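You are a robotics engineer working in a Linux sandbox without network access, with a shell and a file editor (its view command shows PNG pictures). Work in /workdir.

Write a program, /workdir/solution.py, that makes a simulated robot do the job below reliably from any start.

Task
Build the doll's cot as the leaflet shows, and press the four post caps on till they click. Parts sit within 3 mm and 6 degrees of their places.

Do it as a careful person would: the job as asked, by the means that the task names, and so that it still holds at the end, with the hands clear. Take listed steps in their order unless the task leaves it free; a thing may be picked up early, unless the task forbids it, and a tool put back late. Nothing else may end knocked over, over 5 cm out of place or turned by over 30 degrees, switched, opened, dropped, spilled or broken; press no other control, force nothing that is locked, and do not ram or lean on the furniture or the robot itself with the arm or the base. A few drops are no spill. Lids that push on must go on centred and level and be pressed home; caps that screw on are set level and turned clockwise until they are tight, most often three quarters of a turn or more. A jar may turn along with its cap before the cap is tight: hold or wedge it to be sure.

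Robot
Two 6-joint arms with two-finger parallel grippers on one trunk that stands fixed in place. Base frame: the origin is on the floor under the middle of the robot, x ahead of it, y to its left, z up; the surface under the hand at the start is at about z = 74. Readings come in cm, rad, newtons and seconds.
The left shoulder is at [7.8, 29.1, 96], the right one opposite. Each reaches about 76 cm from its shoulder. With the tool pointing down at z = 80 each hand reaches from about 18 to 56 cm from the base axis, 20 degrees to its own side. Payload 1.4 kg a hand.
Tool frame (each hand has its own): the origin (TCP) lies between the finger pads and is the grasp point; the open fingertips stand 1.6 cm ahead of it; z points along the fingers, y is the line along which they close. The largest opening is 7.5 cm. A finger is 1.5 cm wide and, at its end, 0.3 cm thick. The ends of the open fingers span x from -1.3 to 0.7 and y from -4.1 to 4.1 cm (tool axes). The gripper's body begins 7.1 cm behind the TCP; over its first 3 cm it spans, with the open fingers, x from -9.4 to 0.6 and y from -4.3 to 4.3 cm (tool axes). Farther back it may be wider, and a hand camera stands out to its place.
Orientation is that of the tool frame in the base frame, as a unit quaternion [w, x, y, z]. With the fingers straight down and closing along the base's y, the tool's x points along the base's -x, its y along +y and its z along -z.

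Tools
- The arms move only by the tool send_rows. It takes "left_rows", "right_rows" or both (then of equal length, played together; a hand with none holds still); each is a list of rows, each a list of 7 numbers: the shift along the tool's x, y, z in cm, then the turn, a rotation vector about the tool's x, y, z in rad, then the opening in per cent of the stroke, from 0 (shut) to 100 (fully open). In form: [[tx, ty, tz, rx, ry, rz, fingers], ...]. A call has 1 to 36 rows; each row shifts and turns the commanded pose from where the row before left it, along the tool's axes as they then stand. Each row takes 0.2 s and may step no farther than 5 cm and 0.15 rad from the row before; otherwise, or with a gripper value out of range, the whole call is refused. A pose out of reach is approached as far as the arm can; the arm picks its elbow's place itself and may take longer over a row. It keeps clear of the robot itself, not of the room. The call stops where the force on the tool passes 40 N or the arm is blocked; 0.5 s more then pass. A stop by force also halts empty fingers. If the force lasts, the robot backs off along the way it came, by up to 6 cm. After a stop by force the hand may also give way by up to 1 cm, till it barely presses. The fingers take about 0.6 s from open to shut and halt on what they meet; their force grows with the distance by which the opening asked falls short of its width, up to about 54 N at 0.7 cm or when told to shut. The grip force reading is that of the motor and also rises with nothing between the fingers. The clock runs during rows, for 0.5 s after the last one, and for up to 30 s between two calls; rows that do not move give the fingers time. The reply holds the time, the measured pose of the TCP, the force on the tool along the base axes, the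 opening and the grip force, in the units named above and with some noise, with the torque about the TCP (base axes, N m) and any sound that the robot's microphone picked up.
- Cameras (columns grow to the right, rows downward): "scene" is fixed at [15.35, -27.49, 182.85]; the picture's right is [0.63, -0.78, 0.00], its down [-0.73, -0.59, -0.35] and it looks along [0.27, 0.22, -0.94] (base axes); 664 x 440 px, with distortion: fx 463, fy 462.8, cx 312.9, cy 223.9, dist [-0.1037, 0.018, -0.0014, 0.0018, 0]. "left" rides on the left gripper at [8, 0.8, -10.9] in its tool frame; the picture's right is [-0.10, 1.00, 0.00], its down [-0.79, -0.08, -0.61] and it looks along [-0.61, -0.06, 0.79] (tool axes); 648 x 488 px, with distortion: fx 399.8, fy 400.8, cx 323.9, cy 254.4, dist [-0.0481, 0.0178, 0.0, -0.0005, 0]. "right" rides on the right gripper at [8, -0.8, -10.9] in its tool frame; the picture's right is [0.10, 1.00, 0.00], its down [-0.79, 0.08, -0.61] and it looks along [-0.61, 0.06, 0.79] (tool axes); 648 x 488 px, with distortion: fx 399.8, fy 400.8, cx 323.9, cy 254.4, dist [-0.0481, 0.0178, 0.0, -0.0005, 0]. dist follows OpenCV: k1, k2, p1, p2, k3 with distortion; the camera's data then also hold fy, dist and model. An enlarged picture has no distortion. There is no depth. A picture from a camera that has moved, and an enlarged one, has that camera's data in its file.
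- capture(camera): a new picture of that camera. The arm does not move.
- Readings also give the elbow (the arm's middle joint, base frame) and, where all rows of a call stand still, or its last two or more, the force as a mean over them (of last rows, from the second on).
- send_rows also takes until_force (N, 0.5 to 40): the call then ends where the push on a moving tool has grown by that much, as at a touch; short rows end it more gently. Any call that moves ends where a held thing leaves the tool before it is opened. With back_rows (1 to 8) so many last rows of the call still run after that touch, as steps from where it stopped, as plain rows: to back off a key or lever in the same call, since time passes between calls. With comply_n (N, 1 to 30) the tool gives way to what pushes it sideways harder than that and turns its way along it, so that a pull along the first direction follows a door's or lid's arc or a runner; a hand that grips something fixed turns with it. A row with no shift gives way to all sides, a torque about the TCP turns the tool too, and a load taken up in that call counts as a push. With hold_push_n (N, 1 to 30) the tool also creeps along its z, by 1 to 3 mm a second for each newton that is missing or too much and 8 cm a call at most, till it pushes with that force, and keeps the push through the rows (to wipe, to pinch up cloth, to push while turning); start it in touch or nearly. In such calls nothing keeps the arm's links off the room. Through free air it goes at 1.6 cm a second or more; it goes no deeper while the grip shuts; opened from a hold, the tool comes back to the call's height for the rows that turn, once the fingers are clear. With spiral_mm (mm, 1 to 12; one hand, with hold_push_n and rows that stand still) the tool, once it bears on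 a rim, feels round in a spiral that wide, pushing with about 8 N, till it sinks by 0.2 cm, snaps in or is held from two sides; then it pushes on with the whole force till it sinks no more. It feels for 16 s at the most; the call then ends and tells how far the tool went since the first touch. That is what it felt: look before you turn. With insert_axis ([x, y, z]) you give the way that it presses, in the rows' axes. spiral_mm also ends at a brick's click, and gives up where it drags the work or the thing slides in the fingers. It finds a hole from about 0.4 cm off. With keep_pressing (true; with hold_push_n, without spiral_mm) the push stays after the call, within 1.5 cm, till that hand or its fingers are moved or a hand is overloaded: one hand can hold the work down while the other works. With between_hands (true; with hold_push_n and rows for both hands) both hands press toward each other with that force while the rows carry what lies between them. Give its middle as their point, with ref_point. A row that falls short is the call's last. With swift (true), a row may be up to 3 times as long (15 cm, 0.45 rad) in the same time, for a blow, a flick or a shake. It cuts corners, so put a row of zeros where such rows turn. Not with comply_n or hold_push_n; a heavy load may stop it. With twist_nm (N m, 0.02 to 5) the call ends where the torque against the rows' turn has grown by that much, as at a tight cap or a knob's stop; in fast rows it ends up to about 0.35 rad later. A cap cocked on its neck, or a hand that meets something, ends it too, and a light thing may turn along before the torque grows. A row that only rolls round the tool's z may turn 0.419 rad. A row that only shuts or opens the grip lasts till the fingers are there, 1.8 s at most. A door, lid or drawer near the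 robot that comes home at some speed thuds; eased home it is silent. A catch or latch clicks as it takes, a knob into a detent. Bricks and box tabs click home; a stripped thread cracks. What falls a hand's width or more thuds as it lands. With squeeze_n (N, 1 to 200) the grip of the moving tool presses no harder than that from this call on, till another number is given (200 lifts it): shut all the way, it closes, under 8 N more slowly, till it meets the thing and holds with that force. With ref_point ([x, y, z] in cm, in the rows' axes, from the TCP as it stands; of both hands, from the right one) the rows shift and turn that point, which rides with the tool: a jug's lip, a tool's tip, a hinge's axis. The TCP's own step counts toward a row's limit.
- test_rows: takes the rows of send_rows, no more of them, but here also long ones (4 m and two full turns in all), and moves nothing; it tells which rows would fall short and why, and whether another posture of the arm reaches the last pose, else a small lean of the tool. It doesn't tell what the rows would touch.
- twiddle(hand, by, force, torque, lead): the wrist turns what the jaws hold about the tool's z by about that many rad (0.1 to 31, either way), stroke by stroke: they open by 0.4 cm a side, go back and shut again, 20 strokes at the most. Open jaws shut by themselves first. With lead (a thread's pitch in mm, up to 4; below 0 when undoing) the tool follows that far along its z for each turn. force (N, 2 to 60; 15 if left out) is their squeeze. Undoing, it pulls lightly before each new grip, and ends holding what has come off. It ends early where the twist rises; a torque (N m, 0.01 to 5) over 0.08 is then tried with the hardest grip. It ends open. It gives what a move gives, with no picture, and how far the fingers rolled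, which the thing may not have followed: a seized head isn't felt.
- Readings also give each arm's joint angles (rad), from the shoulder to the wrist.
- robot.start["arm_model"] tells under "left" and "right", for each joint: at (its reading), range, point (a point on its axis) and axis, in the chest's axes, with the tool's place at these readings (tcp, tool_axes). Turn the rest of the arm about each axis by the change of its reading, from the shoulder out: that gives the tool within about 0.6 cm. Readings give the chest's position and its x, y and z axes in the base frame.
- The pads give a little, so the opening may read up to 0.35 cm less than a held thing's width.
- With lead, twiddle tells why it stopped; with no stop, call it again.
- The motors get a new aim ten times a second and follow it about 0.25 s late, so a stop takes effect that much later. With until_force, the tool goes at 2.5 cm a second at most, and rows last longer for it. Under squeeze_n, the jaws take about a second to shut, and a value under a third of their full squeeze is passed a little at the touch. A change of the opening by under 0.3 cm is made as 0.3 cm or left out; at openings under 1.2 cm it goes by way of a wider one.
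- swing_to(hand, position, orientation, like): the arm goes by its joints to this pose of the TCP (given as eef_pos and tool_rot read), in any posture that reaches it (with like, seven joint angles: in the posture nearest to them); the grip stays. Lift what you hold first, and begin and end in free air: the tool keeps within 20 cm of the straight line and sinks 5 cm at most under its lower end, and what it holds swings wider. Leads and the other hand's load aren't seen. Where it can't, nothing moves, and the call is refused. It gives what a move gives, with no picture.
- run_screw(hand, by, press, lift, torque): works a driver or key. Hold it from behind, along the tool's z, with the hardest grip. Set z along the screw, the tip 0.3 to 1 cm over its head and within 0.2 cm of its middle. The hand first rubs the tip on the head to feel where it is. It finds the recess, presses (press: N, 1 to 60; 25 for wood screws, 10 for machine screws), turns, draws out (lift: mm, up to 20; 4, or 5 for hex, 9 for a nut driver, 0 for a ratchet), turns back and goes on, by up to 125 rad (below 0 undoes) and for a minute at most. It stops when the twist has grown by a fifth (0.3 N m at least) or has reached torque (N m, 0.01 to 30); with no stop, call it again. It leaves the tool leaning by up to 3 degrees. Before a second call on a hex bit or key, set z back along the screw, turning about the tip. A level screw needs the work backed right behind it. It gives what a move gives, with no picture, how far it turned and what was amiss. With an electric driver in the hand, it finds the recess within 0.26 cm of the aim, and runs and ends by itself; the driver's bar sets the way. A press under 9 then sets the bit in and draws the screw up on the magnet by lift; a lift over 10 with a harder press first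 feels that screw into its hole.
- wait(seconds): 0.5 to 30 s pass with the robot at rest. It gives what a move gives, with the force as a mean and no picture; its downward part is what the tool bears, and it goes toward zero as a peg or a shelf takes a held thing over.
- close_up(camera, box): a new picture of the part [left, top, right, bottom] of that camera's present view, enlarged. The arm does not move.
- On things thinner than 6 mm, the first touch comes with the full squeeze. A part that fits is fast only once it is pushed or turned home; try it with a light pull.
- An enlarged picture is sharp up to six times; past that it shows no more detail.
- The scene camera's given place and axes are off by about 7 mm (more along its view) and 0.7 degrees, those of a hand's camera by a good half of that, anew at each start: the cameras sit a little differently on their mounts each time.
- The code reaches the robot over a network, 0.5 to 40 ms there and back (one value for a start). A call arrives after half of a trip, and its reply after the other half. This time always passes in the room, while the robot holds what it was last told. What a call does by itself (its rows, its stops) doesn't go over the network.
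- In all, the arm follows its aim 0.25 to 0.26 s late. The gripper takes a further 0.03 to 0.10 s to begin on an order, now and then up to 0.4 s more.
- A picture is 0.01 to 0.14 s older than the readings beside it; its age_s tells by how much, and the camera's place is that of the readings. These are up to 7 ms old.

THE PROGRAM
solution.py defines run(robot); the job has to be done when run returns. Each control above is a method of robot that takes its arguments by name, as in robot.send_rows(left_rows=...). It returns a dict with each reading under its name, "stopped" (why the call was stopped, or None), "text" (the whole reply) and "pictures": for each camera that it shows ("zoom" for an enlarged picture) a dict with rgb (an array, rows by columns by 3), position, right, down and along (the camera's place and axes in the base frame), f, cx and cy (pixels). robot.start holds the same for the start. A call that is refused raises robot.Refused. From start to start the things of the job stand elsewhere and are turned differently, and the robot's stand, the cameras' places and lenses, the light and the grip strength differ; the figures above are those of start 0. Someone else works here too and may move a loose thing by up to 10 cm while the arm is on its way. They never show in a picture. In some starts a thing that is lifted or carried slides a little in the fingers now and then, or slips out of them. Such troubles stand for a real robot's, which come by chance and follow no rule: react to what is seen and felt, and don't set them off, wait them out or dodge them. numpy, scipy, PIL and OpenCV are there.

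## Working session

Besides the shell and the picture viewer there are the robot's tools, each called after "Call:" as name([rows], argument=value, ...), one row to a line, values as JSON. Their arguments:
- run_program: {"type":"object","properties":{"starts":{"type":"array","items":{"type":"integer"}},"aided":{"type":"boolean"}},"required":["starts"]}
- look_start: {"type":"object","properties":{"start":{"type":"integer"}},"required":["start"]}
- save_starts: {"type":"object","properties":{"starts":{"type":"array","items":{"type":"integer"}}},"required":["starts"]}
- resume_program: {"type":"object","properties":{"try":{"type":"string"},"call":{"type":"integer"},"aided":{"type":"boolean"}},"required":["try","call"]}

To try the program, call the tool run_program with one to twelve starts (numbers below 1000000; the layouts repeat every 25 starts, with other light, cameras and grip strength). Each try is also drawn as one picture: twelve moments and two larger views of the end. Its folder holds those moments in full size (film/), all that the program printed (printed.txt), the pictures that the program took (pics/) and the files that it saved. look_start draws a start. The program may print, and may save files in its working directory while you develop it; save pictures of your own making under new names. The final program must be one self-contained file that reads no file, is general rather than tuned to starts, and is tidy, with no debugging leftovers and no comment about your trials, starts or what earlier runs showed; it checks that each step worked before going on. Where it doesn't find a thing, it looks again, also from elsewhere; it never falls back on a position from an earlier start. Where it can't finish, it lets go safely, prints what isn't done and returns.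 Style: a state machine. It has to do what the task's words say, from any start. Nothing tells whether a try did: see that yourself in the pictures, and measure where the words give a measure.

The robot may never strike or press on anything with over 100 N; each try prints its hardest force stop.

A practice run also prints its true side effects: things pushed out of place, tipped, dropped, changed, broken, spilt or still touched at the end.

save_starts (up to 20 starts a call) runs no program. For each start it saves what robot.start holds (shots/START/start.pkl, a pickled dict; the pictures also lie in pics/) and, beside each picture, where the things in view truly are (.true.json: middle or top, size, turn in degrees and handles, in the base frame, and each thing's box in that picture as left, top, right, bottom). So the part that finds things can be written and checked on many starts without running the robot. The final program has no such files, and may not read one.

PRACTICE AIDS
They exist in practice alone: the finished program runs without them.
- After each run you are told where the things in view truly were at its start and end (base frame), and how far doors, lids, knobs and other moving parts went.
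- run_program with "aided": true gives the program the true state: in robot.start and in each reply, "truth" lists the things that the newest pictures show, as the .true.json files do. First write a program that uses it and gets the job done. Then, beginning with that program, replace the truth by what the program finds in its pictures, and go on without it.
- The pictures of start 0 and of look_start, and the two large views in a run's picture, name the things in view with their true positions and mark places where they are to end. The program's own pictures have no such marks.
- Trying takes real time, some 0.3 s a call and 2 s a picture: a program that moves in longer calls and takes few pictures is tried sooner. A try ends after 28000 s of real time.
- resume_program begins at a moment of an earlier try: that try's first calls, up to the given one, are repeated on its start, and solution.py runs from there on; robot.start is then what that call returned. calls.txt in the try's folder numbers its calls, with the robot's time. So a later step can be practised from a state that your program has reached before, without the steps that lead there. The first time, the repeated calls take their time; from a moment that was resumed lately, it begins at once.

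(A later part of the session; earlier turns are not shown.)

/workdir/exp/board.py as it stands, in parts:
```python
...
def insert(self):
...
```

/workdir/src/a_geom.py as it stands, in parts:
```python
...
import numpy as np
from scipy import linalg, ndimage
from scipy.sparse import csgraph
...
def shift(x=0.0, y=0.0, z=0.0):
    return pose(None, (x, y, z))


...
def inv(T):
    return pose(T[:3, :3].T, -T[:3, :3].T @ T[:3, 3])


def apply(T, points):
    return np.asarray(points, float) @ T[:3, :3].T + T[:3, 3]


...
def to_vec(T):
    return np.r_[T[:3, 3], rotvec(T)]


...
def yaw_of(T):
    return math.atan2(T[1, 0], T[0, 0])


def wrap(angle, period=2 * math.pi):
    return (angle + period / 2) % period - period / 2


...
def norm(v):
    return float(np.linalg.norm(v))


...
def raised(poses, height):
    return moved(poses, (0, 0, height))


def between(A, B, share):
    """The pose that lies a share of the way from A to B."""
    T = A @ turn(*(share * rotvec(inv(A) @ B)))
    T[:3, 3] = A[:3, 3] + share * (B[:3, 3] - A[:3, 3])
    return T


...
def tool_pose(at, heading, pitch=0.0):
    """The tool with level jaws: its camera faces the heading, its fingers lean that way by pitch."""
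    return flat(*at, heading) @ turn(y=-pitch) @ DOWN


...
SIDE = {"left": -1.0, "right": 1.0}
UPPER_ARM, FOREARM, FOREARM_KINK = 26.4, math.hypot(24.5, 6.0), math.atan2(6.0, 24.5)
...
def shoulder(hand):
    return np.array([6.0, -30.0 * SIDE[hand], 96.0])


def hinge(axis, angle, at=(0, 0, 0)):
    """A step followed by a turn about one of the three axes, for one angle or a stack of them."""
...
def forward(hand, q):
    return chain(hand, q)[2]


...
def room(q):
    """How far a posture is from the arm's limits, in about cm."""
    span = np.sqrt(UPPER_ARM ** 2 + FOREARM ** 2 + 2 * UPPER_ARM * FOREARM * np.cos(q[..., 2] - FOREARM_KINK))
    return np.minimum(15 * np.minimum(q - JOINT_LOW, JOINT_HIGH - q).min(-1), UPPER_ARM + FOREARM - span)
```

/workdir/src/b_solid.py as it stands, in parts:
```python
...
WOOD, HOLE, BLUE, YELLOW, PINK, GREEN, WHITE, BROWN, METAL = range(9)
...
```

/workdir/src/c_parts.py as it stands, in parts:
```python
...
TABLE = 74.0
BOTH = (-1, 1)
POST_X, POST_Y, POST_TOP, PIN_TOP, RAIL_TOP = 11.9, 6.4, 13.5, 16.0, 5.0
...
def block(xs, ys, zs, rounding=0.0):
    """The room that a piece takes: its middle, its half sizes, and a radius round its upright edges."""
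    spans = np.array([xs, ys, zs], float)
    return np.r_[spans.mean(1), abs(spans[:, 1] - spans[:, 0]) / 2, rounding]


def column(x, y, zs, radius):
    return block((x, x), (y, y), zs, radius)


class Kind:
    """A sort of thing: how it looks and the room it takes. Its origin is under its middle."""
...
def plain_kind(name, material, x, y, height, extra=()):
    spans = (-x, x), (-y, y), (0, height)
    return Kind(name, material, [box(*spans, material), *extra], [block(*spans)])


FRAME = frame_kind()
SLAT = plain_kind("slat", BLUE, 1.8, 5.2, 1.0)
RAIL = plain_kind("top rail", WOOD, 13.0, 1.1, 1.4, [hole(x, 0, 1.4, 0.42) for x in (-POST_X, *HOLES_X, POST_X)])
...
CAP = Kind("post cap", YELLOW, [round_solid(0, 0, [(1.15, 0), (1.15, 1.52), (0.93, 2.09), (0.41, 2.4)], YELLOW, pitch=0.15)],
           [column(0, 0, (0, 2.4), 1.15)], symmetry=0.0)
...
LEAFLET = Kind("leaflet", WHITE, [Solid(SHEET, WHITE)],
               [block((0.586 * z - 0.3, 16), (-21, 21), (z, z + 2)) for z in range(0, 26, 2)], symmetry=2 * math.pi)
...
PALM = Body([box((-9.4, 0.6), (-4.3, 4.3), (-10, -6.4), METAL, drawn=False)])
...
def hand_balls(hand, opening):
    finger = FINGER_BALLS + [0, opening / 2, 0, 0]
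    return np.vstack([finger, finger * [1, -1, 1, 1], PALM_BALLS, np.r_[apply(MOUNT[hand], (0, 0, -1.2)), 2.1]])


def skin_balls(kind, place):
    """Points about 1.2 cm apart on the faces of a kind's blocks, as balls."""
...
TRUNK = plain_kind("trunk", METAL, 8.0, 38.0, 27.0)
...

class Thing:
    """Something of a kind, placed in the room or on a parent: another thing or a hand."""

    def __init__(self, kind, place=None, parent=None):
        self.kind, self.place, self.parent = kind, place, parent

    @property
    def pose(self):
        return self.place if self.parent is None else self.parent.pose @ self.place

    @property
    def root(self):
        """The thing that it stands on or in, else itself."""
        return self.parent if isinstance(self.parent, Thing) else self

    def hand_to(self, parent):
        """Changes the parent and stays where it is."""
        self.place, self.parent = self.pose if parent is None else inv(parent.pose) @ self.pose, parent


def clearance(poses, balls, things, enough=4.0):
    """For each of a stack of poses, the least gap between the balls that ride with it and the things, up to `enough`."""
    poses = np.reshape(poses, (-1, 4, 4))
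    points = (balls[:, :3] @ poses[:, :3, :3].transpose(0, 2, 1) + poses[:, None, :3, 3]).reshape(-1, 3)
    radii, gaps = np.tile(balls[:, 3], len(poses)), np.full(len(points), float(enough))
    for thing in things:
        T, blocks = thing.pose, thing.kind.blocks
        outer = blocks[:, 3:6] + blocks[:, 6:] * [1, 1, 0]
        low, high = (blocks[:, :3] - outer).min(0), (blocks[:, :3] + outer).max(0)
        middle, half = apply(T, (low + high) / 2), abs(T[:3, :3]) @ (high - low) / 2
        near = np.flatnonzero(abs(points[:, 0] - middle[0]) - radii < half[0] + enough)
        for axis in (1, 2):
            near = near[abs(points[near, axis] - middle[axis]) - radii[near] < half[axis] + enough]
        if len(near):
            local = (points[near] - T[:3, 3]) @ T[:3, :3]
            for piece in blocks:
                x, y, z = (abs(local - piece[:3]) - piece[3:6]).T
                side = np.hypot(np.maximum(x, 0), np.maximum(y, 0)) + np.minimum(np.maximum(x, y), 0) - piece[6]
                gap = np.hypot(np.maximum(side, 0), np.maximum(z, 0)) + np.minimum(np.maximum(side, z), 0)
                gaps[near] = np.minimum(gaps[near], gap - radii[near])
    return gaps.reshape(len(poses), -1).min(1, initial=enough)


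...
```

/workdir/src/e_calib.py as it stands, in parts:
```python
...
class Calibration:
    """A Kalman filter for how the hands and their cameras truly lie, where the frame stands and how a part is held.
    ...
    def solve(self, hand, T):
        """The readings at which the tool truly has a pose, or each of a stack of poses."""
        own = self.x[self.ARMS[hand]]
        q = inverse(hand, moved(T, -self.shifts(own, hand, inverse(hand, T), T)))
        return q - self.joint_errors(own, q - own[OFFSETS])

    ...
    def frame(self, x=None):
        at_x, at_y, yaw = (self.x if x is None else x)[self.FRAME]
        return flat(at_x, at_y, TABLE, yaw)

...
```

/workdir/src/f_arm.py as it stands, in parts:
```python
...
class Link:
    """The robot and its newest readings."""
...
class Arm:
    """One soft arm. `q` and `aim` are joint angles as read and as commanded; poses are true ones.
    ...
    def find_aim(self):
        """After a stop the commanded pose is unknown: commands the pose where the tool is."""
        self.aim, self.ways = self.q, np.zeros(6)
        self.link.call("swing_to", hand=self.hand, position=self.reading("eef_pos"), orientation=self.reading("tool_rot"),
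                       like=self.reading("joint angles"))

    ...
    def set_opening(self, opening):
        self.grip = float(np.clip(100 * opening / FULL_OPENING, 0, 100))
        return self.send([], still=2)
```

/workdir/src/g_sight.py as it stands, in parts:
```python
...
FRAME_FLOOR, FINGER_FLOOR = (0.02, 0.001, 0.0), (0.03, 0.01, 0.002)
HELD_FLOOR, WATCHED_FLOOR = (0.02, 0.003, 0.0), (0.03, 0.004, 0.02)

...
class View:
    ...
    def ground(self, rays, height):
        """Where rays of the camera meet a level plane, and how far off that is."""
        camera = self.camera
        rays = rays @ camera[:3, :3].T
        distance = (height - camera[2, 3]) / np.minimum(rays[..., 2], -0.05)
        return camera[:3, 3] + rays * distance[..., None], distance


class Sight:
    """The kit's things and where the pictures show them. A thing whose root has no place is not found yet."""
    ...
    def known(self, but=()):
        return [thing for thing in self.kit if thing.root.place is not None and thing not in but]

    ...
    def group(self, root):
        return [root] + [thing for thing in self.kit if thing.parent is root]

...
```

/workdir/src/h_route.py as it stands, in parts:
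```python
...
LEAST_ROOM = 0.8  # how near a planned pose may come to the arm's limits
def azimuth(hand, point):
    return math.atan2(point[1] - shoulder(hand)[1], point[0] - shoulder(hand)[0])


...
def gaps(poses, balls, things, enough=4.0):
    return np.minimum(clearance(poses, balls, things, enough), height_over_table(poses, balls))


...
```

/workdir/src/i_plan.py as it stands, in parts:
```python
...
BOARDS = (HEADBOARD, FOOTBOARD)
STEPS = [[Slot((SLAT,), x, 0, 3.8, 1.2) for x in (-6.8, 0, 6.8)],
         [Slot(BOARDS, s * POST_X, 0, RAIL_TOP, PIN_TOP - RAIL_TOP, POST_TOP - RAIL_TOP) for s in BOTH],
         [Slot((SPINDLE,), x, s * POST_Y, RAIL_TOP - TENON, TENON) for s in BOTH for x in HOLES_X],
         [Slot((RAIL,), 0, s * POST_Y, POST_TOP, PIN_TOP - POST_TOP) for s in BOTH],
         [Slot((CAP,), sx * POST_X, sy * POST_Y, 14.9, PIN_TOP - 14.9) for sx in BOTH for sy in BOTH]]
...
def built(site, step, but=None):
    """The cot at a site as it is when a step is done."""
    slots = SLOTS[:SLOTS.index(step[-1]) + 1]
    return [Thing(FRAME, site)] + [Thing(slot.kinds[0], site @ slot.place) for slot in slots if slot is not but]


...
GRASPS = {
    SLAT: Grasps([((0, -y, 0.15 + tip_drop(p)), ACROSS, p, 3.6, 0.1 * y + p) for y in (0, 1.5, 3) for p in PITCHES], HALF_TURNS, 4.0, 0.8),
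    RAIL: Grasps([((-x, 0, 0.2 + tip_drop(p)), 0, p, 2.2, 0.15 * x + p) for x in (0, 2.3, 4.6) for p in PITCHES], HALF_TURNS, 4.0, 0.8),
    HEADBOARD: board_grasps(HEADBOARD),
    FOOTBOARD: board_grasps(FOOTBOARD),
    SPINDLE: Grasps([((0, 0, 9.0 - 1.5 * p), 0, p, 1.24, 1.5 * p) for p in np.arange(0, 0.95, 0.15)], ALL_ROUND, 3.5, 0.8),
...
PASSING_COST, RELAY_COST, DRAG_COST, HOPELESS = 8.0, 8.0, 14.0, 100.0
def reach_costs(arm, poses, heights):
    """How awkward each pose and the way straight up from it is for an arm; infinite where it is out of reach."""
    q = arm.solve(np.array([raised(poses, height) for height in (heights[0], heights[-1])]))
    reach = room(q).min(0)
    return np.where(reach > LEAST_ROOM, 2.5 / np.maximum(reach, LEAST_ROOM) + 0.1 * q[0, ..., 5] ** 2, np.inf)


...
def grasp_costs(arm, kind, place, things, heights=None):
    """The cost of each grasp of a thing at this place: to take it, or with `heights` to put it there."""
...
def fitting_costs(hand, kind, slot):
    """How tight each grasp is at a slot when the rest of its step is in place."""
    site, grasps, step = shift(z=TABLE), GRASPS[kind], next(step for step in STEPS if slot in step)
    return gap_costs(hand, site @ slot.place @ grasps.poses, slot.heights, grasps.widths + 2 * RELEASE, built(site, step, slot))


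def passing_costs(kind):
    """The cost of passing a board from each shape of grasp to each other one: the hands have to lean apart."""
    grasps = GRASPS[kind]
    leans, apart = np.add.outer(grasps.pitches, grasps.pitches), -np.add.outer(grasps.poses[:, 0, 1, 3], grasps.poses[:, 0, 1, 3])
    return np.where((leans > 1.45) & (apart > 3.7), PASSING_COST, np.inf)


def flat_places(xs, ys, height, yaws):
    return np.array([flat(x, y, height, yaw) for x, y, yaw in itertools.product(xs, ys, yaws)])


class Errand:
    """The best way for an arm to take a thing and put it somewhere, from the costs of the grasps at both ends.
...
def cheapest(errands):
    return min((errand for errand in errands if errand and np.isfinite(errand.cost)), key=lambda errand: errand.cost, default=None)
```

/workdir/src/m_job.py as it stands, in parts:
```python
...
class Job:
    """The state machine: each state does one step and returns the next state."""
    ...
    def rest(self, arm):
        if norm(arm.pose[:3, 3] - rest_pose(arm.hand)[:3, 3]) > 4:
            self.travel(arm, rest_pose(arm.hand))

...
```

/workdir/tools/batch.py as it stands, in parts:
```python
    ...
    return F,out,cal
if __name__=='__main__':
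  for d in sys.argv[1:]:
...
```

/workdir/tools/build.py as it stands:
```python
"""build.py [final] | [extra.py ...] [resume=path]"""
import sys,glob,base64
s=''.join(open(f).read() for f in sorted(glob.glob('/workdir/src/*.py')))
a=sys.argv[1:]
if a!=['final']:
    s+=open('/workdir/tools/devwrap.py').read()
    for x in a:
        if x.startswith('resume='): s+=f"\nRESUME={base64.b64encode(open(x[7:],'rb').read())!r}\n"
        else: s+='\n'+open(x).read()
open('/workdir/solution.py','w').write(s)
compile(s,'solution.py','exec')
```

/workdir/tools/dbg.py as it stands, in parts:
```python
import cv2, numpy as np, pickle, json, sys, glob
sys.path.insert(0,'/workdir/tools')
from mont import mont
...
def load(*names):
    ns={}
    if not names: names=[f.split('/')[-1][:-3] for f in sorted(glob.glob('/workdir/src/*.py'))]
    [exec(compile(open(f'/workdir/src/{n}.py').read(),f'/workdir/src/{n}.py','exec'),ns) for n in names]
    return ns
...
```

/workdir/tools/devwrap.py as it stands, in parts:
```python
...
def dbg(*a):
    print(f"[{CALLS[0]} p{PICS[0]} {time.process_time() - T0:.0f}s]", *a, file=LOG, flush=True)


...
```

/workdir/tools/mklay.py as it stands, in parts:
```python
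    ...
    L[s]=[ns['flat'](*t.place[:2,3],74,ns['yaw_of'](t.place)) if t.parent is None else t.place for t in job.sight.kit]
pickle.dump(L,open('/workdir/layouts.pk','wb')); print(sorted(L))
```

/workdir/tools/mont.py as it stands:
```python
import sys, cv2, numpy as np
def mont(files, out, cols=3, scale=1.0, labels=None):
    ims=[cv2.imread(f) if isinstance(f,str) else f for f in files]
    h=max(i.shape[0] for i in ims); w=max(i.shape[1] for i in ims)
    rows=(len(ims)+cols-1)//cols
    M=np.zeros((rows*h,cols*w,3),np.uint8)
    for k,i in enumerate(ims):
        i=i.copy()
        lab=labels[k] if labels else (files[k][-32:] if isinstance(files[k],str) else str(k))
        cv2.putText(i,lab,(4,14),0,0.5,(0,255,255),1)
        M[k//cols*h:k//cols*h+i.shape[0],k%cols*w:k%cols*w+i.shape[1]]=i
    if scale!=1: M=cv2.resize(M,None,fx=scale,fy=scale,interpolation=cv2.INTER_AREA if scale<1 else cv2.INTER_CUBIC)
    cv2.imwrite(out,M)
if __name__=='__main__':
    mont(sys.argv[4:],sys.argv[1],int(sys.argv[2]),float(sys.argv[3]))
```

```bash
cd /workdir && python3 - <<'EOF'
s=open('src/c_parts.py').read()
a=s.index('TRUNK ='); b=s.index('class Thing')
s=s[:a]+'''TRUNK = Kind("trunk", METAL, PALM.solids,
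             [block((-10, 8), (-38, 38), (0, 27)), block((0, 16.5), (-40, 40), (-2, 5))] + [column(6, 30 * s, (0, 27), 9.0) for s in BOTH])
HAND = Kind("hand", METAL, PALM.solids,
            [block((-0.9 * (2.2 - z), 0.7), (-5, 5), (z, z + 1)) for z in np.arange(-5, 1)]
            + [block((-12, 3), (-8, 8), (-12, -4.5)), column(-4.4, 0, (-30, -12), 7.5), block((0, 13), (-5.5, 5.5), (-16.5, -7))])
FOREARM_TUBE = Kind("forearm", METAL, PALM.solids, [column(0, 0, (-6, FOREARM + 6), 8.0)])


'''+s[b:]
s=s.replace('''def clearance(poses''','''BODY = [Thing(TRUNK, shift(z=TABLE))]


def clearance(poses''')
open('src/c_parts.py','w').write(s)
s=open('src/a_geom.py').read()
s=s.replace("from scipy import linalg, ndimage","from scipy import linalg, ndimage, optimize")
open('src/a_geom.py','w').write(s)
s=open('src/g_sight.py').read()
s=s.replace("(0.03, 0.004, 0.02)","(0.03, 0.004, 0.1)")
open('src/g_sight.py','w').write(s)
EOF
cat > src/j_planner.py <<'EOF'


# ---------------------------------------------------------------- what to do next

LOOSE = (SLAT, RAIL, CAP)
FOOTPRINT = np.array([(x, y, z, 1.6) for x in np.linspace(-POST_X, POST_X, 9) for y in np.linspace(-POST_Y, POST_Y, 5) for z in (1, 6, 14)])
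MEETINGS = flat_places(range(24, 45, 5), range(-12, 13, 6), 0, np.arange(24) * math.pi / 12)
MEETING_HEIGHTS, BACK_OFF = (87, 91, 95), 6.0


def matched(costs):
    """The rows and columns of the cheapest one-to-one pairs, and their costs."""
    costs = np.minimum(costs, HOPELESS)
    rows, columns = optimize.linear_sum_assignment(costs)
    return rows, columns, costs[rows, columns]


class Planner:
    """Picks the next errand. Parts that cannot be taken when their turn comes are laid handy first,
    and the frame is moved to another `site` if some slot cannot be reached where it stands."""

    def __init__(self, arms, sight):
        self.arms, self.sight, self.frame = arms, sight, sight.frame
        self.filled, self.site, self.weighed, self.ground = {}, None, None, np.zeros((0, 2))
        self.setbacks, self.dice = 0, np.random.default_rng(0)

    def open_slots(self, step):
        return [slot for slot in step if slot not in self.filled]

    def open_steps(self):
        return [step for step in STEPS if self.open_slots(step)]

    def spare(self, step):
        return [thing for thing in self.sight.known(but=self.filled.values()) if thing.kind in step[0].kinds]

    def standing(self, but=None):
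        return [thing for thing in self.sight.known(but=[but]) if not isinstance(thing.root.parent, Arm)]

    def left_over(self, step, but=None):
        """What stands round the cot when a step begins."""
        used = [kind for earlier in STEPS[:STEPS.index(step)] for kind in earlier[0].kinds]
        return [thing for thing in self.standing(but) if thing.root is not self.frame and thing.kind not in used]

    def note_ground(self):
        """There is table wherever a thing has stood, and in between."""
        feet = [apply(thing.pose, thing.kind.body.corners[thing.kind.body.corners[:, 2] < 1]) for thing in self.standing() if thing.parent is None]
        self.ground = np.vstack([self.ground, np.vstack(feet)[:, :2]])
        self.ground = self.ground[ConvexHull(self.ground).vertices]

    def free_places(self, kind, pitch, balls, things):
        """Places on the table with room for a thing, and how much room there is."""
        yaws = np.arange(0, max(kind.symmetry - 0.1, 0.1), math.pi / 12)
        places = flat_places(np.arange(22, 62, pitch), np.arange(-56, 30, pitch), TABLE, yaws)
        edges = ConvexHull(self.ground).equations
        corners = np.array([(sx * kind.half[0], sy * kind.half[1], 0, 1) for sx in BOTH for sy in BOTH]) @ places.transpose(0, 2, 1)
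        places = places[(corners[..., :2] @ edges[:, :2].T + edges[:, 2]).max((1, 2)) < 0.5]
        gap = clearance(places, balls, things, 6.0)
        return places[gap > 1.5], gap[gap > 1.5]

    # ---- costs

    def varied(self, costs):
        """After a setback, other ways than the best ones get a chance."""
        return costs + self.dice.uniform(0, min(self.setbacks, 3), costs.shape)

    def takings(self, arm, part, things):
        if isinstance(part.parent, Arm):
            apart = np.linalg.norm((GRASPS[part.kind].poses - inv(part.place)) * [10, 10, 10, 1], axis=(2, 3))
            return np.where((apart == apart.min()) & (part.parent is arm), 0.0, np.inf)
        return self.varied(grasp_costs(arm, part.kind, part.pose, things))

    def puttings(self, arm, kind, site, slot, things):
        return self.varied(grasp_costs(arm, kind, site @ slot.place, things, slot.heights))

    def supply(self, part, things):
        """The cost of getting a part into each hand in each shape of grasp: at once, and by any means."""
        grasps = GRASPS[part.kind]
        direct = np.array([self.takings(arm, part, things).min(1) for arm in self.arms.values()]) + grasps.costs
        if part.kind in BOARDS:
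            return direct, np.minimum(direct, (direct[::-1, :, None] + passing_costs(part.kind)).min(1) + grasps.costs)
        return direct, np.minimum(direct, RELAY_COST + grasps.costs) if part.kind in LOOSE else direct

    def pairings(self, site, step):
        """A part for each open slot: (slot, part, cost, whether it can go there at once), with the frame at a site."""
        slots, parts = self.open_slots(step), self.spare(step)
        supplies = [self.supply(part, self.left_over(step, part) + built(site, step)) for part in parts]
        fits = [{kind: np.array([self.puttings(arm, kind, site, slot, self.left_over(step) + built(site, step, slot)).min(1) for arm in self.arms.values()])
                 for kind in slot.kinds} for slot in slots]
        costs = np.array([[(supply + fit[part.kind]).min((1, 2)) for part, supply in zip(parts, supplies)] for fit in fits]).reshape(len(slots), -1, 2)
        return [(slots[i], parts[j], cost, costs[i, j, 0] <= cost) for i, j, cost in zip(*matched(costs[..., 1]))]

    def rough_costs(self, sites, step):
        """About what a step costs with the frame at each of many sites."""
        def fit(arm, kind, slot):
            tight = fitting_costs(arm.hand, kind, slot)
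            costs, free = np.full((len(sites), *tight.shape), np.inf), np.isfinite(tight)
            costs[:, free] = reach_costs(arm, sites[:, None] @ (slot.place @ GRASPS[kind].poses[free]), slot.heights) + tight[free]
            return costs.min(2)

        parts = self.spare(step)
        supplies = [self.supply(part, [thing for thing in self.left_over(step, part) if thing.kind not in LOOSE])[1] for part in parts]
        fits = [{kind: np.stack([fit(arm, kind, slot) for arm in self.arms.values()], 1) for kind in slot.kinds} for slot in self.open_slots(step)]
        costs = np.array([[(supply + fit[part.kind]).min((1, 2)) for part, supply in zip(parts, supplies)] for fit in fits])
        return np.array([matched(costs[..., k])[2].sum() for k in range(len(sites))]) if parts else 0.0

    # ---- errands

    def in_the_way(self, site):
        return [thing for thing in self.standing() if thing.kind in LOOSE and thing.parent is None and clearance(site, FOOTPRINT, [thing])[0] < 1.2]

    def frame_errand(self, site):
        """Carries the frame to a site along a straight line."""
        things = [thing for thing in self.standing() if thing not in self.in_the_way(site)]
        others, cot = [thing for thing in things if thing.root is not self.frame], self.sight.group(self.frame)
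        there = [Thing(thing.kind, site @ inv(self.frame.pose) @ thing.pose) for thing in cot]
        errands = []
        for arm in self.arms.values():
            errand = Errand(arm, self.frame, self.takings(arm, self.frame, things), grasp_costs(arm, FRAME, site, others + there), site)
            way = raised([between(self.frame.pose, errand.target, share) for share in np.linspace(0, 1, 12)], errand.lift)
            if (np.isfinite(errand.cost) and clearance(way, FOOTPRINT, others).min() > 0.8 and room(arm.solve(way @ errand.grasp)).min() > LEAST_ROOM
                    and clearance(way @ errand.grasp, hand_balls(arm.hand, errand.width), others + BODY).min() > 0.8):
                errands.append(errand)
        return cheapest(errands)

    def better_site(self):
        """Where the frame has to go for all slots to be in reach, or None if it may as well stay."""
        def total(site):
            return sum(cost for step in self.open_steps() for _, _, cost, _ in self.pairings(site, step))

        here = self.frame.pose
        best = total(here) - HOPELESS / 2, None
        if not any(cost >= HOPELESS for step in self.open_steps() for _, _, cost, _ in self.pairings(here, step)):
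            return None
        fixed = [thing for thing in self.standing() if thing.kind not in LOOSE and thing.root is not self.frame]
        sites, gap = self.free_places(FRAME, 2.5, FOOTPRINT, fixed)
        turns = wrap(np.arctan2(sites[:, 1, 0], sites[:, 0, 0]) - yaw_of(here), math.pi)
        sites[:, :3, :3] = hinge(2, yaw_of(here) + turns)[:, :3, :3]
        effort = 0.3 * np.linalg.norm(sites[:, :3, 3] - here[:3, 3], axis=1) + 3 * abs(turns) + 8 / gap
        effort += sum(RELAY_COST / 2 * (clearance(sites, FOOTPRINT, [thing]) < 1.2) for thing in self.standing() if thing.kind in LOOSE)
        near = np.argsort(effort)[:800]
        near = near[np.argsort(effort[near] + sum(self.rough_costs(sites[near], step) for step in self.open_steps()))]
        errands = ((k, self.frame_errand(sites[k])) for k in near[:80])
        for k, errand in itertools.islice(((k, errand) for k, errand in errands if errand), 6):
            best = min(best, (total(sites[k]) + effort[k] + errand.cost, sites[k]), key=lambda option: option[0])
        return best[1]

    def relay(self, part, step=None, slot=None):
        """Lays a part down nearby; for a slot, so that a hand can take it from there when its turn comes."""
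        kind, grasps, things, arms = part.kind, GRASPS[part.kind], self.standing(but=part), list(self.arms.values())
        site = self.frame.pose if self.site is None else self.site
        spots, gap = self.free_places(kind, 3.0, skin_balls(kind, np.eye(4)), things + [Thing(PLOT, T) for T in (site, self.frame.pose)])
        takings = [self.takings(arm, part, things) for arm in arms]
        reach = np.stack([reach_costs(arm, spots[:, None, None] @ grasps.poses, grasps.heights).min(2) for arm in arms], 1) + grasps.costs
        costs = (reach + np.min(takings, 2)).min((1, 2)) + 0.05 * np.linalg.norm(spots[:, :3, 3] - part.pose[:3, 3], axis=1) + 6 / gap
        if slot:
            fits = np.array([self.puttings(arm, kind, site, slot, self.left_over(step, part) + built(site, step, slot)).min(1) for arm in arms])
            costs += (reach + fits).min((1, 2))
        for k in np.argsort(costs)[:min(40, np.isfinite(costs).sum())]:
            errand = cheapest(Errand(arm, part, taking, grasp_costs(arm, kind, spots[k], things), spots[k]) for arm, taking in zip(arms, takings))
            if errand and (not slot or (self.supply(Thing(kind, spots[k]), self.left_over(step, part) + built(site, step))[0] + fits).min() < RELAY_COST):
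                return errand
        return None

    def drag(self, part):
        return None

    def handover(self, giver, part, slot):
        """One hand takes a board and passes it, high over the table, to the other, which sets it in."""
        grasps, things = GRASPS[part.kind], self.standing(but=part)
        taker = next(arm for arm in self.arms.values() if arm is not giver)
        taking, putting = self.takings(giver, part, things), self.puttings(taker, part.kind, self.frame.pose, slot, things)
        places = np.vstack([raised(MEETINGS, height) for height in MEETING_HEIGHTS])
        places = places[clearance(places, skin_balls(part.kind, np.eye(4)), things) > 3]

        def meeting_costs(arm, poses):
            return sum(reach_costs(arm, places[:, None] @ (poses @ shift(z=-back)), (0,)) for back in (0, BACK_OFF)) / 2 + grasps.costs

        giving, getting = meeting_costs(giver, grasps.poses[:, 0]) + taking.min(1), meeting_costs(taker, grasps.poses[:, 1]) + putting.min(1)
        costs = giving[:, :, None] + getting[:, None] + passing_costs(part.kind)
        for best in np.argsort(costs, axis=None)[:min(300, np.isfinite(costs).sum())]:
            k, given, got = np.unravel_index(best, costs.shape)
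            if all(gaps(places[k] @ T @ [shift(), shift(z=-BACK_OFF)], hand_balls(arm.hand, 4), things + BODY).min() > 2.5
                   for arm, T in ((giver, grasps.poses[given, 0]), (taker, grasps.poses[got, 1]))):
                errand = Errand(giver, part, taking, only(taking, given, 0), places[k])
                errand.sequel = Errand(taker, part, only(putting, got, 1), putting, slot.place, slot)
                errand.cost = costs[k, given, got]
                return errand
        return None

    def insertion(self, part, slot):
        things = self.standing(but=part)
        errand = cheapest(Errand(arm, part, self.takings(arm, part, things), self.puttings(arm, part.kind, self.frame.pose, slot, things), slot.place, slot)
                          for arm in self.arms.values())
        if part.kind in BOARDS and (errand is None or errand.cost > PASSING_COST):
            return cheapest([errand] + [self.handover(arm, part, slot) for arm in self.arms.values()])
        return errand

    def preparation(self):
        """The next errand that has to come before the building, if there is one."""
        self.note_ground()
        if self.weighed is None or differs(self.weighed, self.frame.pose):
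            self.site, self.weighed = self.better_site(), self.frame.pose
        site = self.frame.pose if self.site is None else self.site
        blocking = [] if self.site is None else self.in_the_way(site)
        for step in self.open_steps():
            if step[0].kinds[0] in LOOSE:
                for slot, part, cost, direct in self.pairings(site, step):
                    if part in blocking or not direct and cost < HOPELESS:
                        errand = self.relay(part, step, slot) or self.drag(part) or part in blocking and self.relay(part)
                        if errand:
                            return errand
        return None if self.site is None else self.frame_errand(site)

    def next_insertion(self, held):
        """Far slots are filled first, as parts in the near ones could bar the way."""
        step = self.open_steps()[0]
        pairs = [(slot, part) for slot, part, *_ in self.pairings(self.frame.pose, step)]
        pairs.sort(key=lambda pair: -apply(self.frame.pose, pair[0].place[:3, 3])[0])
        pairs += itertools.product(self.open_slots(step), self.spare(step))
        errands = (self.insertion(part, slot) for slot, part in pairs if held in (None, part))
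        return next(filter(None, errands), None)
EOF
python3 - <<'EOF'
s=open('/workdir/src/i_plan.py').read()
s=s.replace('''def flat_places(''','''def only(costs, shape, turn):
    """Costs that allow just one grasp."""
    costs = np.full_like(costs, np.inf)
    costs[shape, turn] = 0
    return costs


def differs(A, B):
    change = to_vec(inv(A) @ B)
    return norm(change[:3]) > 1.5 or norm(change[3:]) > 0.15


def flat_places(''')
open('/workdir/src/i_plan.py','w').write(s)
s=open('/workdir/src/c_parts.py').read()
s=s.replace('''SLAT = plain_kind(''','''PLOT = plain_kind("plot", WOOD, 13.0, 7.5, PIN_TOP)
SLAT = plain_kind(''')
open('/workdir/src/c_parts.py','w').write(s)
EOF
cat > tools/plantest.py <<'EOF'
"""planner only: teleports things"""
import sys,time; sys.path.insert(0,'/workdir/tools')
from dbg import *
ns=load(); globals().update(ns)
L=pickle.load(open('/workdir/layouts.pk','rb'))
class R: start=pickle.load(open('/workdir/shots/0/start.pkl','rb'))
def mk(s):
    link,cal=Link(R),Calibration(); arms={h:Arm(link,cal,h) for h in SIDE}; sight=Sight(link,cal)
    for t,p in zip(sight.kit,L[s]): t.place=p
    return Planner(arms,sight)
def pit(e): return f"{e.arm.hand[0]}{math.acos(min(1,-e.grasp[2,2])):.2f}"
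if __name__=='__main__':
  for s in map(int,sys.argv[1:]):
    P=mk(s); t0=time.time(); out=f"{s}:"
    for i in range(12):
        e=P.preparation()
        if not e: break
        d=to_vec(inv(e.thing.pose)@e.target)
        out+=f" [{e.thing.kind.name} {pit(e)} {norm(d[:3]):.0f}cm {np.degrees(d[5]):.0f}d c{e.cost:.0f}]"; e.thing.place=e.target
    out+=f" ({time.time()-t0:.0f}s)"; last=None
    while P.open_steps():
        e=P.next_insertion(None)
        if not e: out+=f" STUCK {P.open_steps()[0][0].kinds[0].name} {len(P.open_slots(P.open_steps()[0]))}"; st=P.open_steps()[0]
        if not e:
            for sl,pt in zip(P.open_slots(st),P.spare(st)): P.filled[sl]=pt; pt.place,pt.parent=sl.place,P.frame
            continue
        if e.thing.kind is not last: out+=" |"; last=e.thing.kind
        out+=" "+pit(e)+f"/{e.cost:.0f}"
        if e.sequel: e=e.sequel; out+=">"+pit(e)
        P.filled[e.slot]=e.thing; e.thing.place,e.thing.parent=e.target,P.frame
    print(out.replace('0.','.'),f"({time.time()-t0:.0f}s)",flush=True)
EOF
(OMP_NUM_THREADS=1 python3 tools/plantest.py $(seq 0 2 23) > /tmp/pa.txt 2>&1 & OMP_NUM_THREADS=1 python3 tools/plantest.py $(seq 1 2 23) > /tmp/pb.txt 2>&1; wait); cat /tmp/pa.txt /tmp/pb.txt | sort -n
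```

```text
0: (1s) | r.00/1 r.45/2 STUCK slat 1 | l.75/1 | l.90/11>r.60 | r.60/2 r.60/2 r.45/2 r.45/2 l.00/2 l.30/2 l.45/2 r.60/3 | r.60/3 r.00/2 | r.75/3 r.30/2 r.00/2 STUCK post cap 1 (3s)
1: [post cap r.60 25cm -21d c3] (8s) | r.45/2 r.60/2 STUCK slat 1 | l.60/11>r.90 | l.45/3 | r.60/2 r.75/2 r.75/2 r.90/3 r.75/2 r.75/2 l.60/2 l.30/2 | r.15/2 STUCK top rail 1 | r.75/3 r.75/3 r.00/2 STUCK post cap 1 (10s)
2: [slat r.60 53cm 64d c2] (6s) | l.45/4 r.75/2 r.45/2 | l.60/3 STUCK headboard 1 | l.90/4 r.90/4 l.90/6 r.75/3 l.45/2 l.60/2 l.75/2 r.75/3 | r.45/3 STUCK top rail 1 | l.75/5 r.75/4 r.75/3 r.15/2 (9s)
3: [slat r.75 29cm -35d c4] (6s) | r.45/3 r.75/2 r.45/4 | l.60/11>r1.05 | l.75/11>r.75 | r.90/3 r.75/3 r.75/3 r.75/3 r.45/2 r.45/2 r.45/2 r.45/2 STUCK top rail 2 | r.75/5 r.75/3 r.60/3 STUCK post cap 1 (8s)
4: (1s) | r.60/2 r.45/2 STUCK slat 1 | l.60/1 | l.90/11>r.60 | l.45/2 l.60/2 l.60/3 r.75/2 l.15/1 l.15/1 l.30/2 l.45/2 | r.60/2 r.15/2 | r.75/3 r.30/2 l.00/3 r.15/2 (3s)
5: (1s) | r.45/2 r.45/3 STUCK slat 1 | r.60/2 | r.45/2 | r.45/2 r.60/2 r.60/2 r.45/2 l.60/2 r.15/2 r.00/2 r.00/2 | r.45/2 r.00/2 | r.30/3 r.00/2 r.30/3 r.00/2 (2s)
6: [slat r.75 4cm -22d c2] [post cap l.00 7cm 93d c2] (1s) | r.45/2 r.00/1 r.45/2 | l.60/1 | r.30/2 | r.45/2 r.45/2 r.30/2 r.30/2 l.00/2 l.30/2 r.15/1 r.00/1 | r.15/2 r.00/2 | r.00/4 r.00/2 r.00/2 STUCK post cap 1 (3s)
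7: (1s) | r.45/3 r.75/2 r.45/2 | l.60/1 | l.90/11>r.60 | l.45/2 l.45/3 r.60/2 r.60/2 l.00/2 l.00/2 l.30/2 l.45/2 | r.30/2 l.75/3 | r.75/3 r.75/4 l.15/2 r.00/2 (3s)
8: (1s) | r.45/2 r.00/1 r.45/2 | l.45/2 | l.75/11>r.75 | r.60/2 r.45/2 r.45/2 r.45/2 l.00/2 l.30/2 l.45/2 r.30/2 | r.60/2 r.00/2 | r.00/3 l.30/2 r.00/3 STUCK post cap 1 (3s)
9: (1s) | r.45/2 r.75/2 r.45/3 | l.75/10>r.75 | l.60/1 | r.90/3 l.60/3 l.45/2 l.45/2 l.45/2 l.30/2 l.00/2 l.00/1 | l.75/3 r.15/2 | r.75/3 l.60/3 r.00/2 l.45/3 (3s)
10: (7s) | r.60/2 STUCK slat 2 | l.60/11>r.90 | l.45/4 | r.90/4 l.90/4 l.75/4 l.75/3 l.60/2 l.60/2 l.45/2 STUCK spindle 1 | r.45/2 STUCK top rail 1 | l.75/4 r.30/3 l.45/3 STUCK post cap 1 (8s)
11: (7s) | r.45/5 r.75/2 r.45/3 | l.60/2 STUCK headboard 1 | r.60/2 l.75/3 r.75/3 l.60/2 r.60/2 l.45/2 r.45/2 l.45/2 | r.30/2 r.45/2 | r.75/3 r.75/3 r.00/2 r.15/2 (10s)
12: [slat r.75 57cm 159d c4] (6s) | r.45/3 r.60/2 l.45/2 | l.45/11>r1.05 | l.75/2 | l.90/6 l.90/3 l.90/4 l.75/4 l.75/2 l.60/2 l.45/2 l.30/2 | r.60/2 STUCK top rail 1 | r.75/4 r.30/2 l.30/3 STUCK post cap 1 (8s)
13: (1s) | r.45/2 r.00/1 STUCK slat 1 | l.75/14>r1.05 | l.75/4 | l.60/2 r.60/2 l.45/2 r.75/2 l.30/2 l.60/2 l.15/1 l.45/2 | r.45/2 r.15/2 | l.75/5 r.15/2 r.00/2 STUCK post cap 1 (3s)
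14: (6s) | r.75/2 r.45/2 STUCK slat 1 | l.90/1 STUCK headboard 1 | r.90/3 l.75/3 r.90/3 l.75/3 l.90/3 l.60/2 r.75/3 l.45/2 | r.45/2 r.75/2 | r.75/6 r.15/2 l.30/2 STUCK post cap 1 (10s)
15: (7s) | r.30/2 r.45/2 STUCK slat 1 | l1.20/3 | l.45/1 | r.75/2 l.60/2 r.60/2 l.45/2 r.45/2 l.30/2 r.45/2 l.15/2 | r.30/2 r.60/2 | r.75/3 l.75/3 r.00/2 r.15/2 (9s)
16: (7s) | r.45/3 r.60/2 r.45/3 | l.60/2 STUCK headboard 1 | r.75/2 r.60/2 r.60/2 r.30/2 r.60/2 r.45/2 l.45/2 r.30/1 | r.45/2 r.30/2 | r.75/3 r.75/3 l.75/4 r.00/2 (10s)
17: (7s) | r.45/2 r.60/2 r.45/2 | l1.05/2 STUCK headboard 1 | r.45/2 r.45/2 r.45/2 r.60/2 r.60/2 r.30/2 r.00/2 r.15/1 | r.00/2 r.00/2 | r.75/3 r.15/3 r.30/2 r.00/2 (10s)
18: (6s) | r.45/3 STUCK slat 2 STUCK headboard 2 | r.90/5 r.90/3 r.75/3 r.75/3 r.75/2 r.75/2 r.45/2 l.90/3 | r.45/5 r.75/2 | r.15/3 r.30/2 STUCK post cap 2 (11s)
19: (6s) | r.45/2 r.15/1 r.45/2 | l.60/2 STUCK headboard 1 | r.75/2 r.60/2 r.45/2 r.30/2 l.60/2 r.60/2 l.45/2 r.30/2 | r.15/2 r.15/1 | r.60/3 r.45/3 r.00/2 r.00/3 (9s)
20: [slat r.75 10cm -9d c3] (7s) | r.45/3 r.60/2 r.45/2 | l.60/11>r.90 STUCK headboard 1 | r.75/3 r.75/2 r.75/2 r.75/2 l.60/3 r.75/3 r.90/3 r.90/3 | r.60/2 r.30/2 | r.75/3 r.45/3 r.30/3 r.00/3 (11s)
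21: (7s) | r.15/2 r.45/2 STUCK slat 1 | l1.05/2 STUCK headboard 1 | r.75/2 r.75/2 l.75/3 r.60/2 r.75/2 r.45/2 l.60/2 l.60/2 | r.60/2 STUCK top rail 1 | r.75/4 r.75/3 r.15/2 r.00/2 (11s)
22: (1s) | r.45/4 r.75/3 r.45/3 | l1.05/2 | r.45/2 | r.45/2 r.30/2 r.30/2 r.15/1 r.15/1 r.00/1 r.00/1 r.00/1 | r.00/2 r.00/2 | r.30/3 r.00/2 r.00/3 r.00/2 (2s)
23: (7s) | r.45/2 r.75/3 r.45/2 | l.60/11>r.90 STUCK headboard 1 | r.60/2 r.60/2 r.60/2 r.60/2 l.60/3 l.75/3 r.75/3 r.60/2 | r.60/3 r.75/4 | r.75/3 r.30/3 r.30/3 r.00/2 (11s)
```

```bash
cd /workdir && cat > /tmp/u1.py <<'EOF'
import sys; sys.path.insert(0,'/workdir/tools')
from plantest import *
for s in range(24):
    P=mk(s); out=f"{s}:"
    for t in P.sight.kit:
        if t.kind in LOOSE:
            g=GRASPS[t.kind]
            c=min(grasp_costs(a,t.kind,t.pose,P.standing(t)).min() for a in P.arms.values())
            if not np.isfinite(c):
                r=max(np.min([room(a.solve(raised(t.pose@g.poses,h))) for h in (0,4)],0).max() for a in P.arms.values())
                d=t.pose[:2,3]-shoulder('right')[:2]
                B=ns['BODY']; ns['BODY']=[]
                c2=min(grasp_costs(a,t.kind,t.pose,P.standing(t)).min() for a in P.arms.values()); ns['BODY']=B
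                out+=f" [{t.kind.name} {t.pose[:2,3].round()} d={norm(d):.0f} rel={np.degrees(wrap(yaw_of(t.pose)+(math.pi/2 if t.kind is SLAT else 0)-math.atan2(d[1],d[0]),math.pi)):.0f} room={r:.1f} nobody={c2:.1f}]"
    print(out)
EOF
python3 /tmp/u1.py
```

```text
0: [slat [ 69. -45.] d=65 rel=-57 room=-0.2 nobody=inf] [post cap [55. -1.] d=57 rel=-28 room=8.6 nobody=inf]
1: [slat [ 58. -26.] d=53 rel=-5 room=14.2 nobody=inf] [post cap [ 62. -17.] d=58 rel=-16 room=8.3 nobody=inf]
2:
3:
4: [slat [59.  3.] d=62 rel=9 room=6.9 nobody=inf]
5: [slat [ 63. -60.] d=64 rel=-44 room=-0.2 nobody=inf]
6: [post cap [16. -8.] d=25 rel=-60 room=11.2 nobody=0.5]
7:
8: [post cap [ 19. -30.] d=13 rel=-6 room=4.9 nobody=0.8]
9:
10: [slat [ 72. -47.] d=68 rel=-34 room=-0.2 nobody=inf] [slat [71. -9.] d=68 rel=71 room=-0.2 nobody=inf] [post cap [68. 16.] d=78 rel=-41 room=1.9 nobody=inf]
11:
12: [post cap [65.  6.] d=69 rel=-37 room=2.4 nobody=inf]
13: [slat [ 64. -16.] d=60 rel=-84 room=-0.2 nobody=inf] [post cap [64. -3.] d=64 rel=-24 room=1.7 nobody=inf]
14:
15:
16:
17:
18: [slat [ 75. -48.] d=71 rel=45 room=-0.2 nobody=inf]
19:
20:
21: [top rail [ 70. -49.] d=67 rel=-71 room=-0.2 nobody=inf]
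22:
23:
```

```bash
cd /workdir && cat > tools/topview.py <<'EOF'
import sys; sys.path.insert(0,'/workdir/tools')
from plantest import *
COL={WOOD:(60,120,190),BLUE:(220,140,60),YELLOW:(0,200,230),PINK:(170,120,240),GREEN:(100,190,100),WHITE:(150,150,150),BROWN:(40,60,100),HOLE:(0,0,0),METAL:(0,0,0)}
def top(things,title='',k=4,extra=()):
    im=np.full((90*k,110*k,3),255,np.uint8)
    px=lambda p:np.c_[(45-p[:,1])*k,(92-p[:,0])*k].astype(np.int32)
    for x in range(10,91,10): cv2.polylines(im,[px(np.array([[x,45],[x,-65]]))],0,(230,230,230)); cv2.putText(im,str(x),tuple(px(np.array([[x,45]]))[0].tolist()),0,.35,(0,0,0))
    for y in range(-60,41,10): cv2.polylines(im,[px(np.array([[2,y],[92,y]]))],0,(230,230,230) if y else (190,190,190))
    for h in SIDE: cv2.circle(im,tuple(px(shoulder(h)[None])[0].tolist()),9*k,(0,0,0))
    for t in things:
        for s in t.kind.body.solids:
            hull=cv2.convexHull(px(apply(t.pose,s.corners)))
            if t.kind is LEAFLET: cv2.polylines(im,[hull],1,COL[s.material])
            else: cv2.fillConvexPoly(im,hull,COL[s.material])
    for pts,c in extra: cv2.polylines(im,[px(np.array(pts))],1,c)
    cv2.putText(im,title,(30,18),0,.6,(0,0,255),2)
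    return im
def sheet(ims,path,n=3):
    while len(ims)%n: ims.append(ims[0]*0)
    cv2.imwrite(path,np.vstack([np.hstack(ims[i:i+n]) for i in range(0,len(ims),n)]))
if __name__=='__main__':
    ims=[]
    for s in map(int,sys.argv[1:]):
        P=mk(s); P.note_ground(); ims.append(top(P.sight.known(),str(s),extra=[(P.ground,(0,200,0))]))
    sheet(ims,'/workdir/view/top.png')
EOF
python3 tools/topview.py 0 1 4 10 12 13 18 6 8
```

```text
(no output)
```

View /workdir/view/top.png

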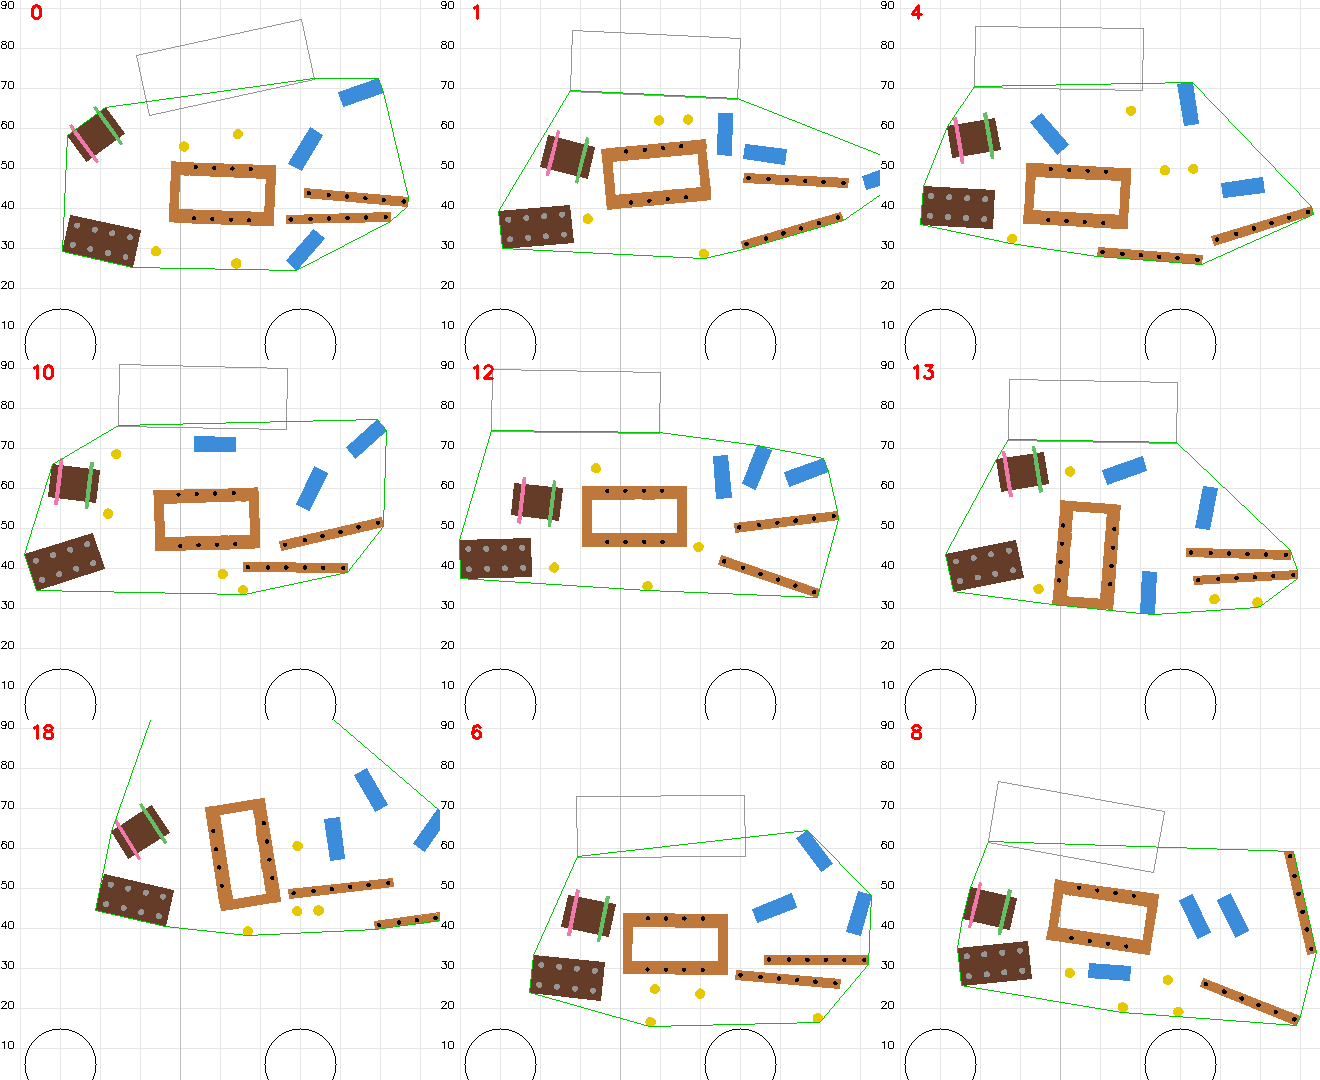

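```bash
cd /workdir && for d in runs/0*_start6 runs/0*_start8; do [ -f $d/log.txt ] && grep -h "take.*post cap" $d/log.txt | cut -c1-120 | sed "s|^|$d |"; done; python3 - <<'EOF'
import json
for s in (6,8):
  seen=set()
  for c in ('scene','left','right'):
    for t in json.load(open(f'/workdir/shots/{s}/pics/000_{c}.true.json'))['things']:
        if 'cap' in t['name']: seen.add(tuple(t['centre']))
  print(s,seen)
EOF
```

```text
6 set()
8 set()
```

View /workdir/shots/6/pics/000_scene.png

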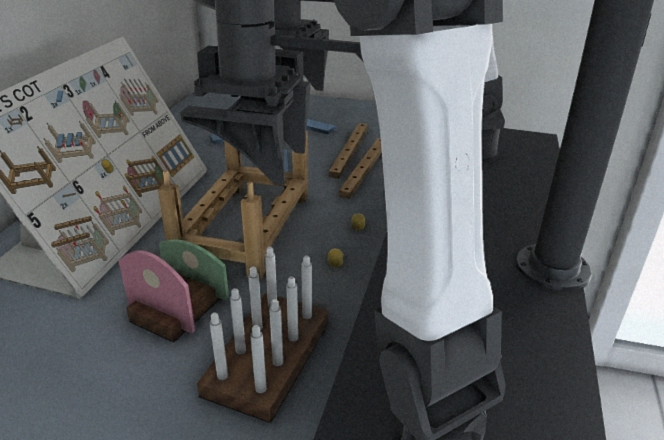

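```bash
cd /workdir && python3 - <<'EOF'
import pickle,glob,numpy as np
for d in sorted(glob.glob('runs/*_start6'))[-3:]+sorted(glob.glob('runs/*_start8'))[-1:]:
    try: V=pickle.load(open(d+'/views.pk','rb'))
    except Exception as e: print(d,e); continue
    print(d,{tuple(t['centre']) for v in V for t in (v['truth'] or []) if 'cap' in t['name']})
L=pickle.load(open('layouts.pk','rb'))
print(sorted((round(p[0,3]),round(p[1,3]),s) for s in L for p in L[s][7:11])[:14])
EOF
cat > exp/near.py <<'EOF'

import re
def survey(self):
    for arm in self.arms.values():
        arm.find_aim(); self.rest(arm); arm.set_opening(4.1)
    R = self.link.robot
    def rows(arm, poses):
        last, out = forward(arm.hand, arm.aim), []
        for T in poses:
            out.append([*map(float, to_vec(inv(last) @ T)), arm.grip]); last = T
        return out
    def short(t):
        return "ok" if "every row" in t else [x[:22] + x[-18:] for x in re.findall(r"row \d+: [^;]*; short by [\d.]+ cm", t)][:1]
    arm = self.arms["right"]
    for y in (-8, -30, -50):
        for z in (76, 79, 82, 85):
            for off in (0, -1.2, 1.2):
                out = []
                for pitch in (0.3, 0, -0.3, -0.6):
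                    ps = [tool_pose((x, y, z), azimuth("right", (20, y)) + off, pitch) for x in (34, 10)]
                    out.append(short(R.test_rows(right_rows=rows(arm, ps))["text"]))
                dbg("NEAR", y, z, off, out)
    return None
Job.survey = survey
EOF
mv src/j_planner.py /tmp/ && python3 tools/build.py exp/near.py; mv /tmp/j_planner.py src/
```

```text
runs/018_start6 set()
runs/021_start6 set()
runs/022_start6 set()
runs/014_start8 set()
[(16, -8, 6), (17, -49, 6), (19, -30, 8), (20, -16, 8), (22, 5, 15), (23, -51, 22), (23, -41, 5), (23, -6, 16), (24, -20, 6), (24, 4, 5), (25, -9, 6), (26, -29, 19), (26, -19, 22), (26, -14, 0)]
```

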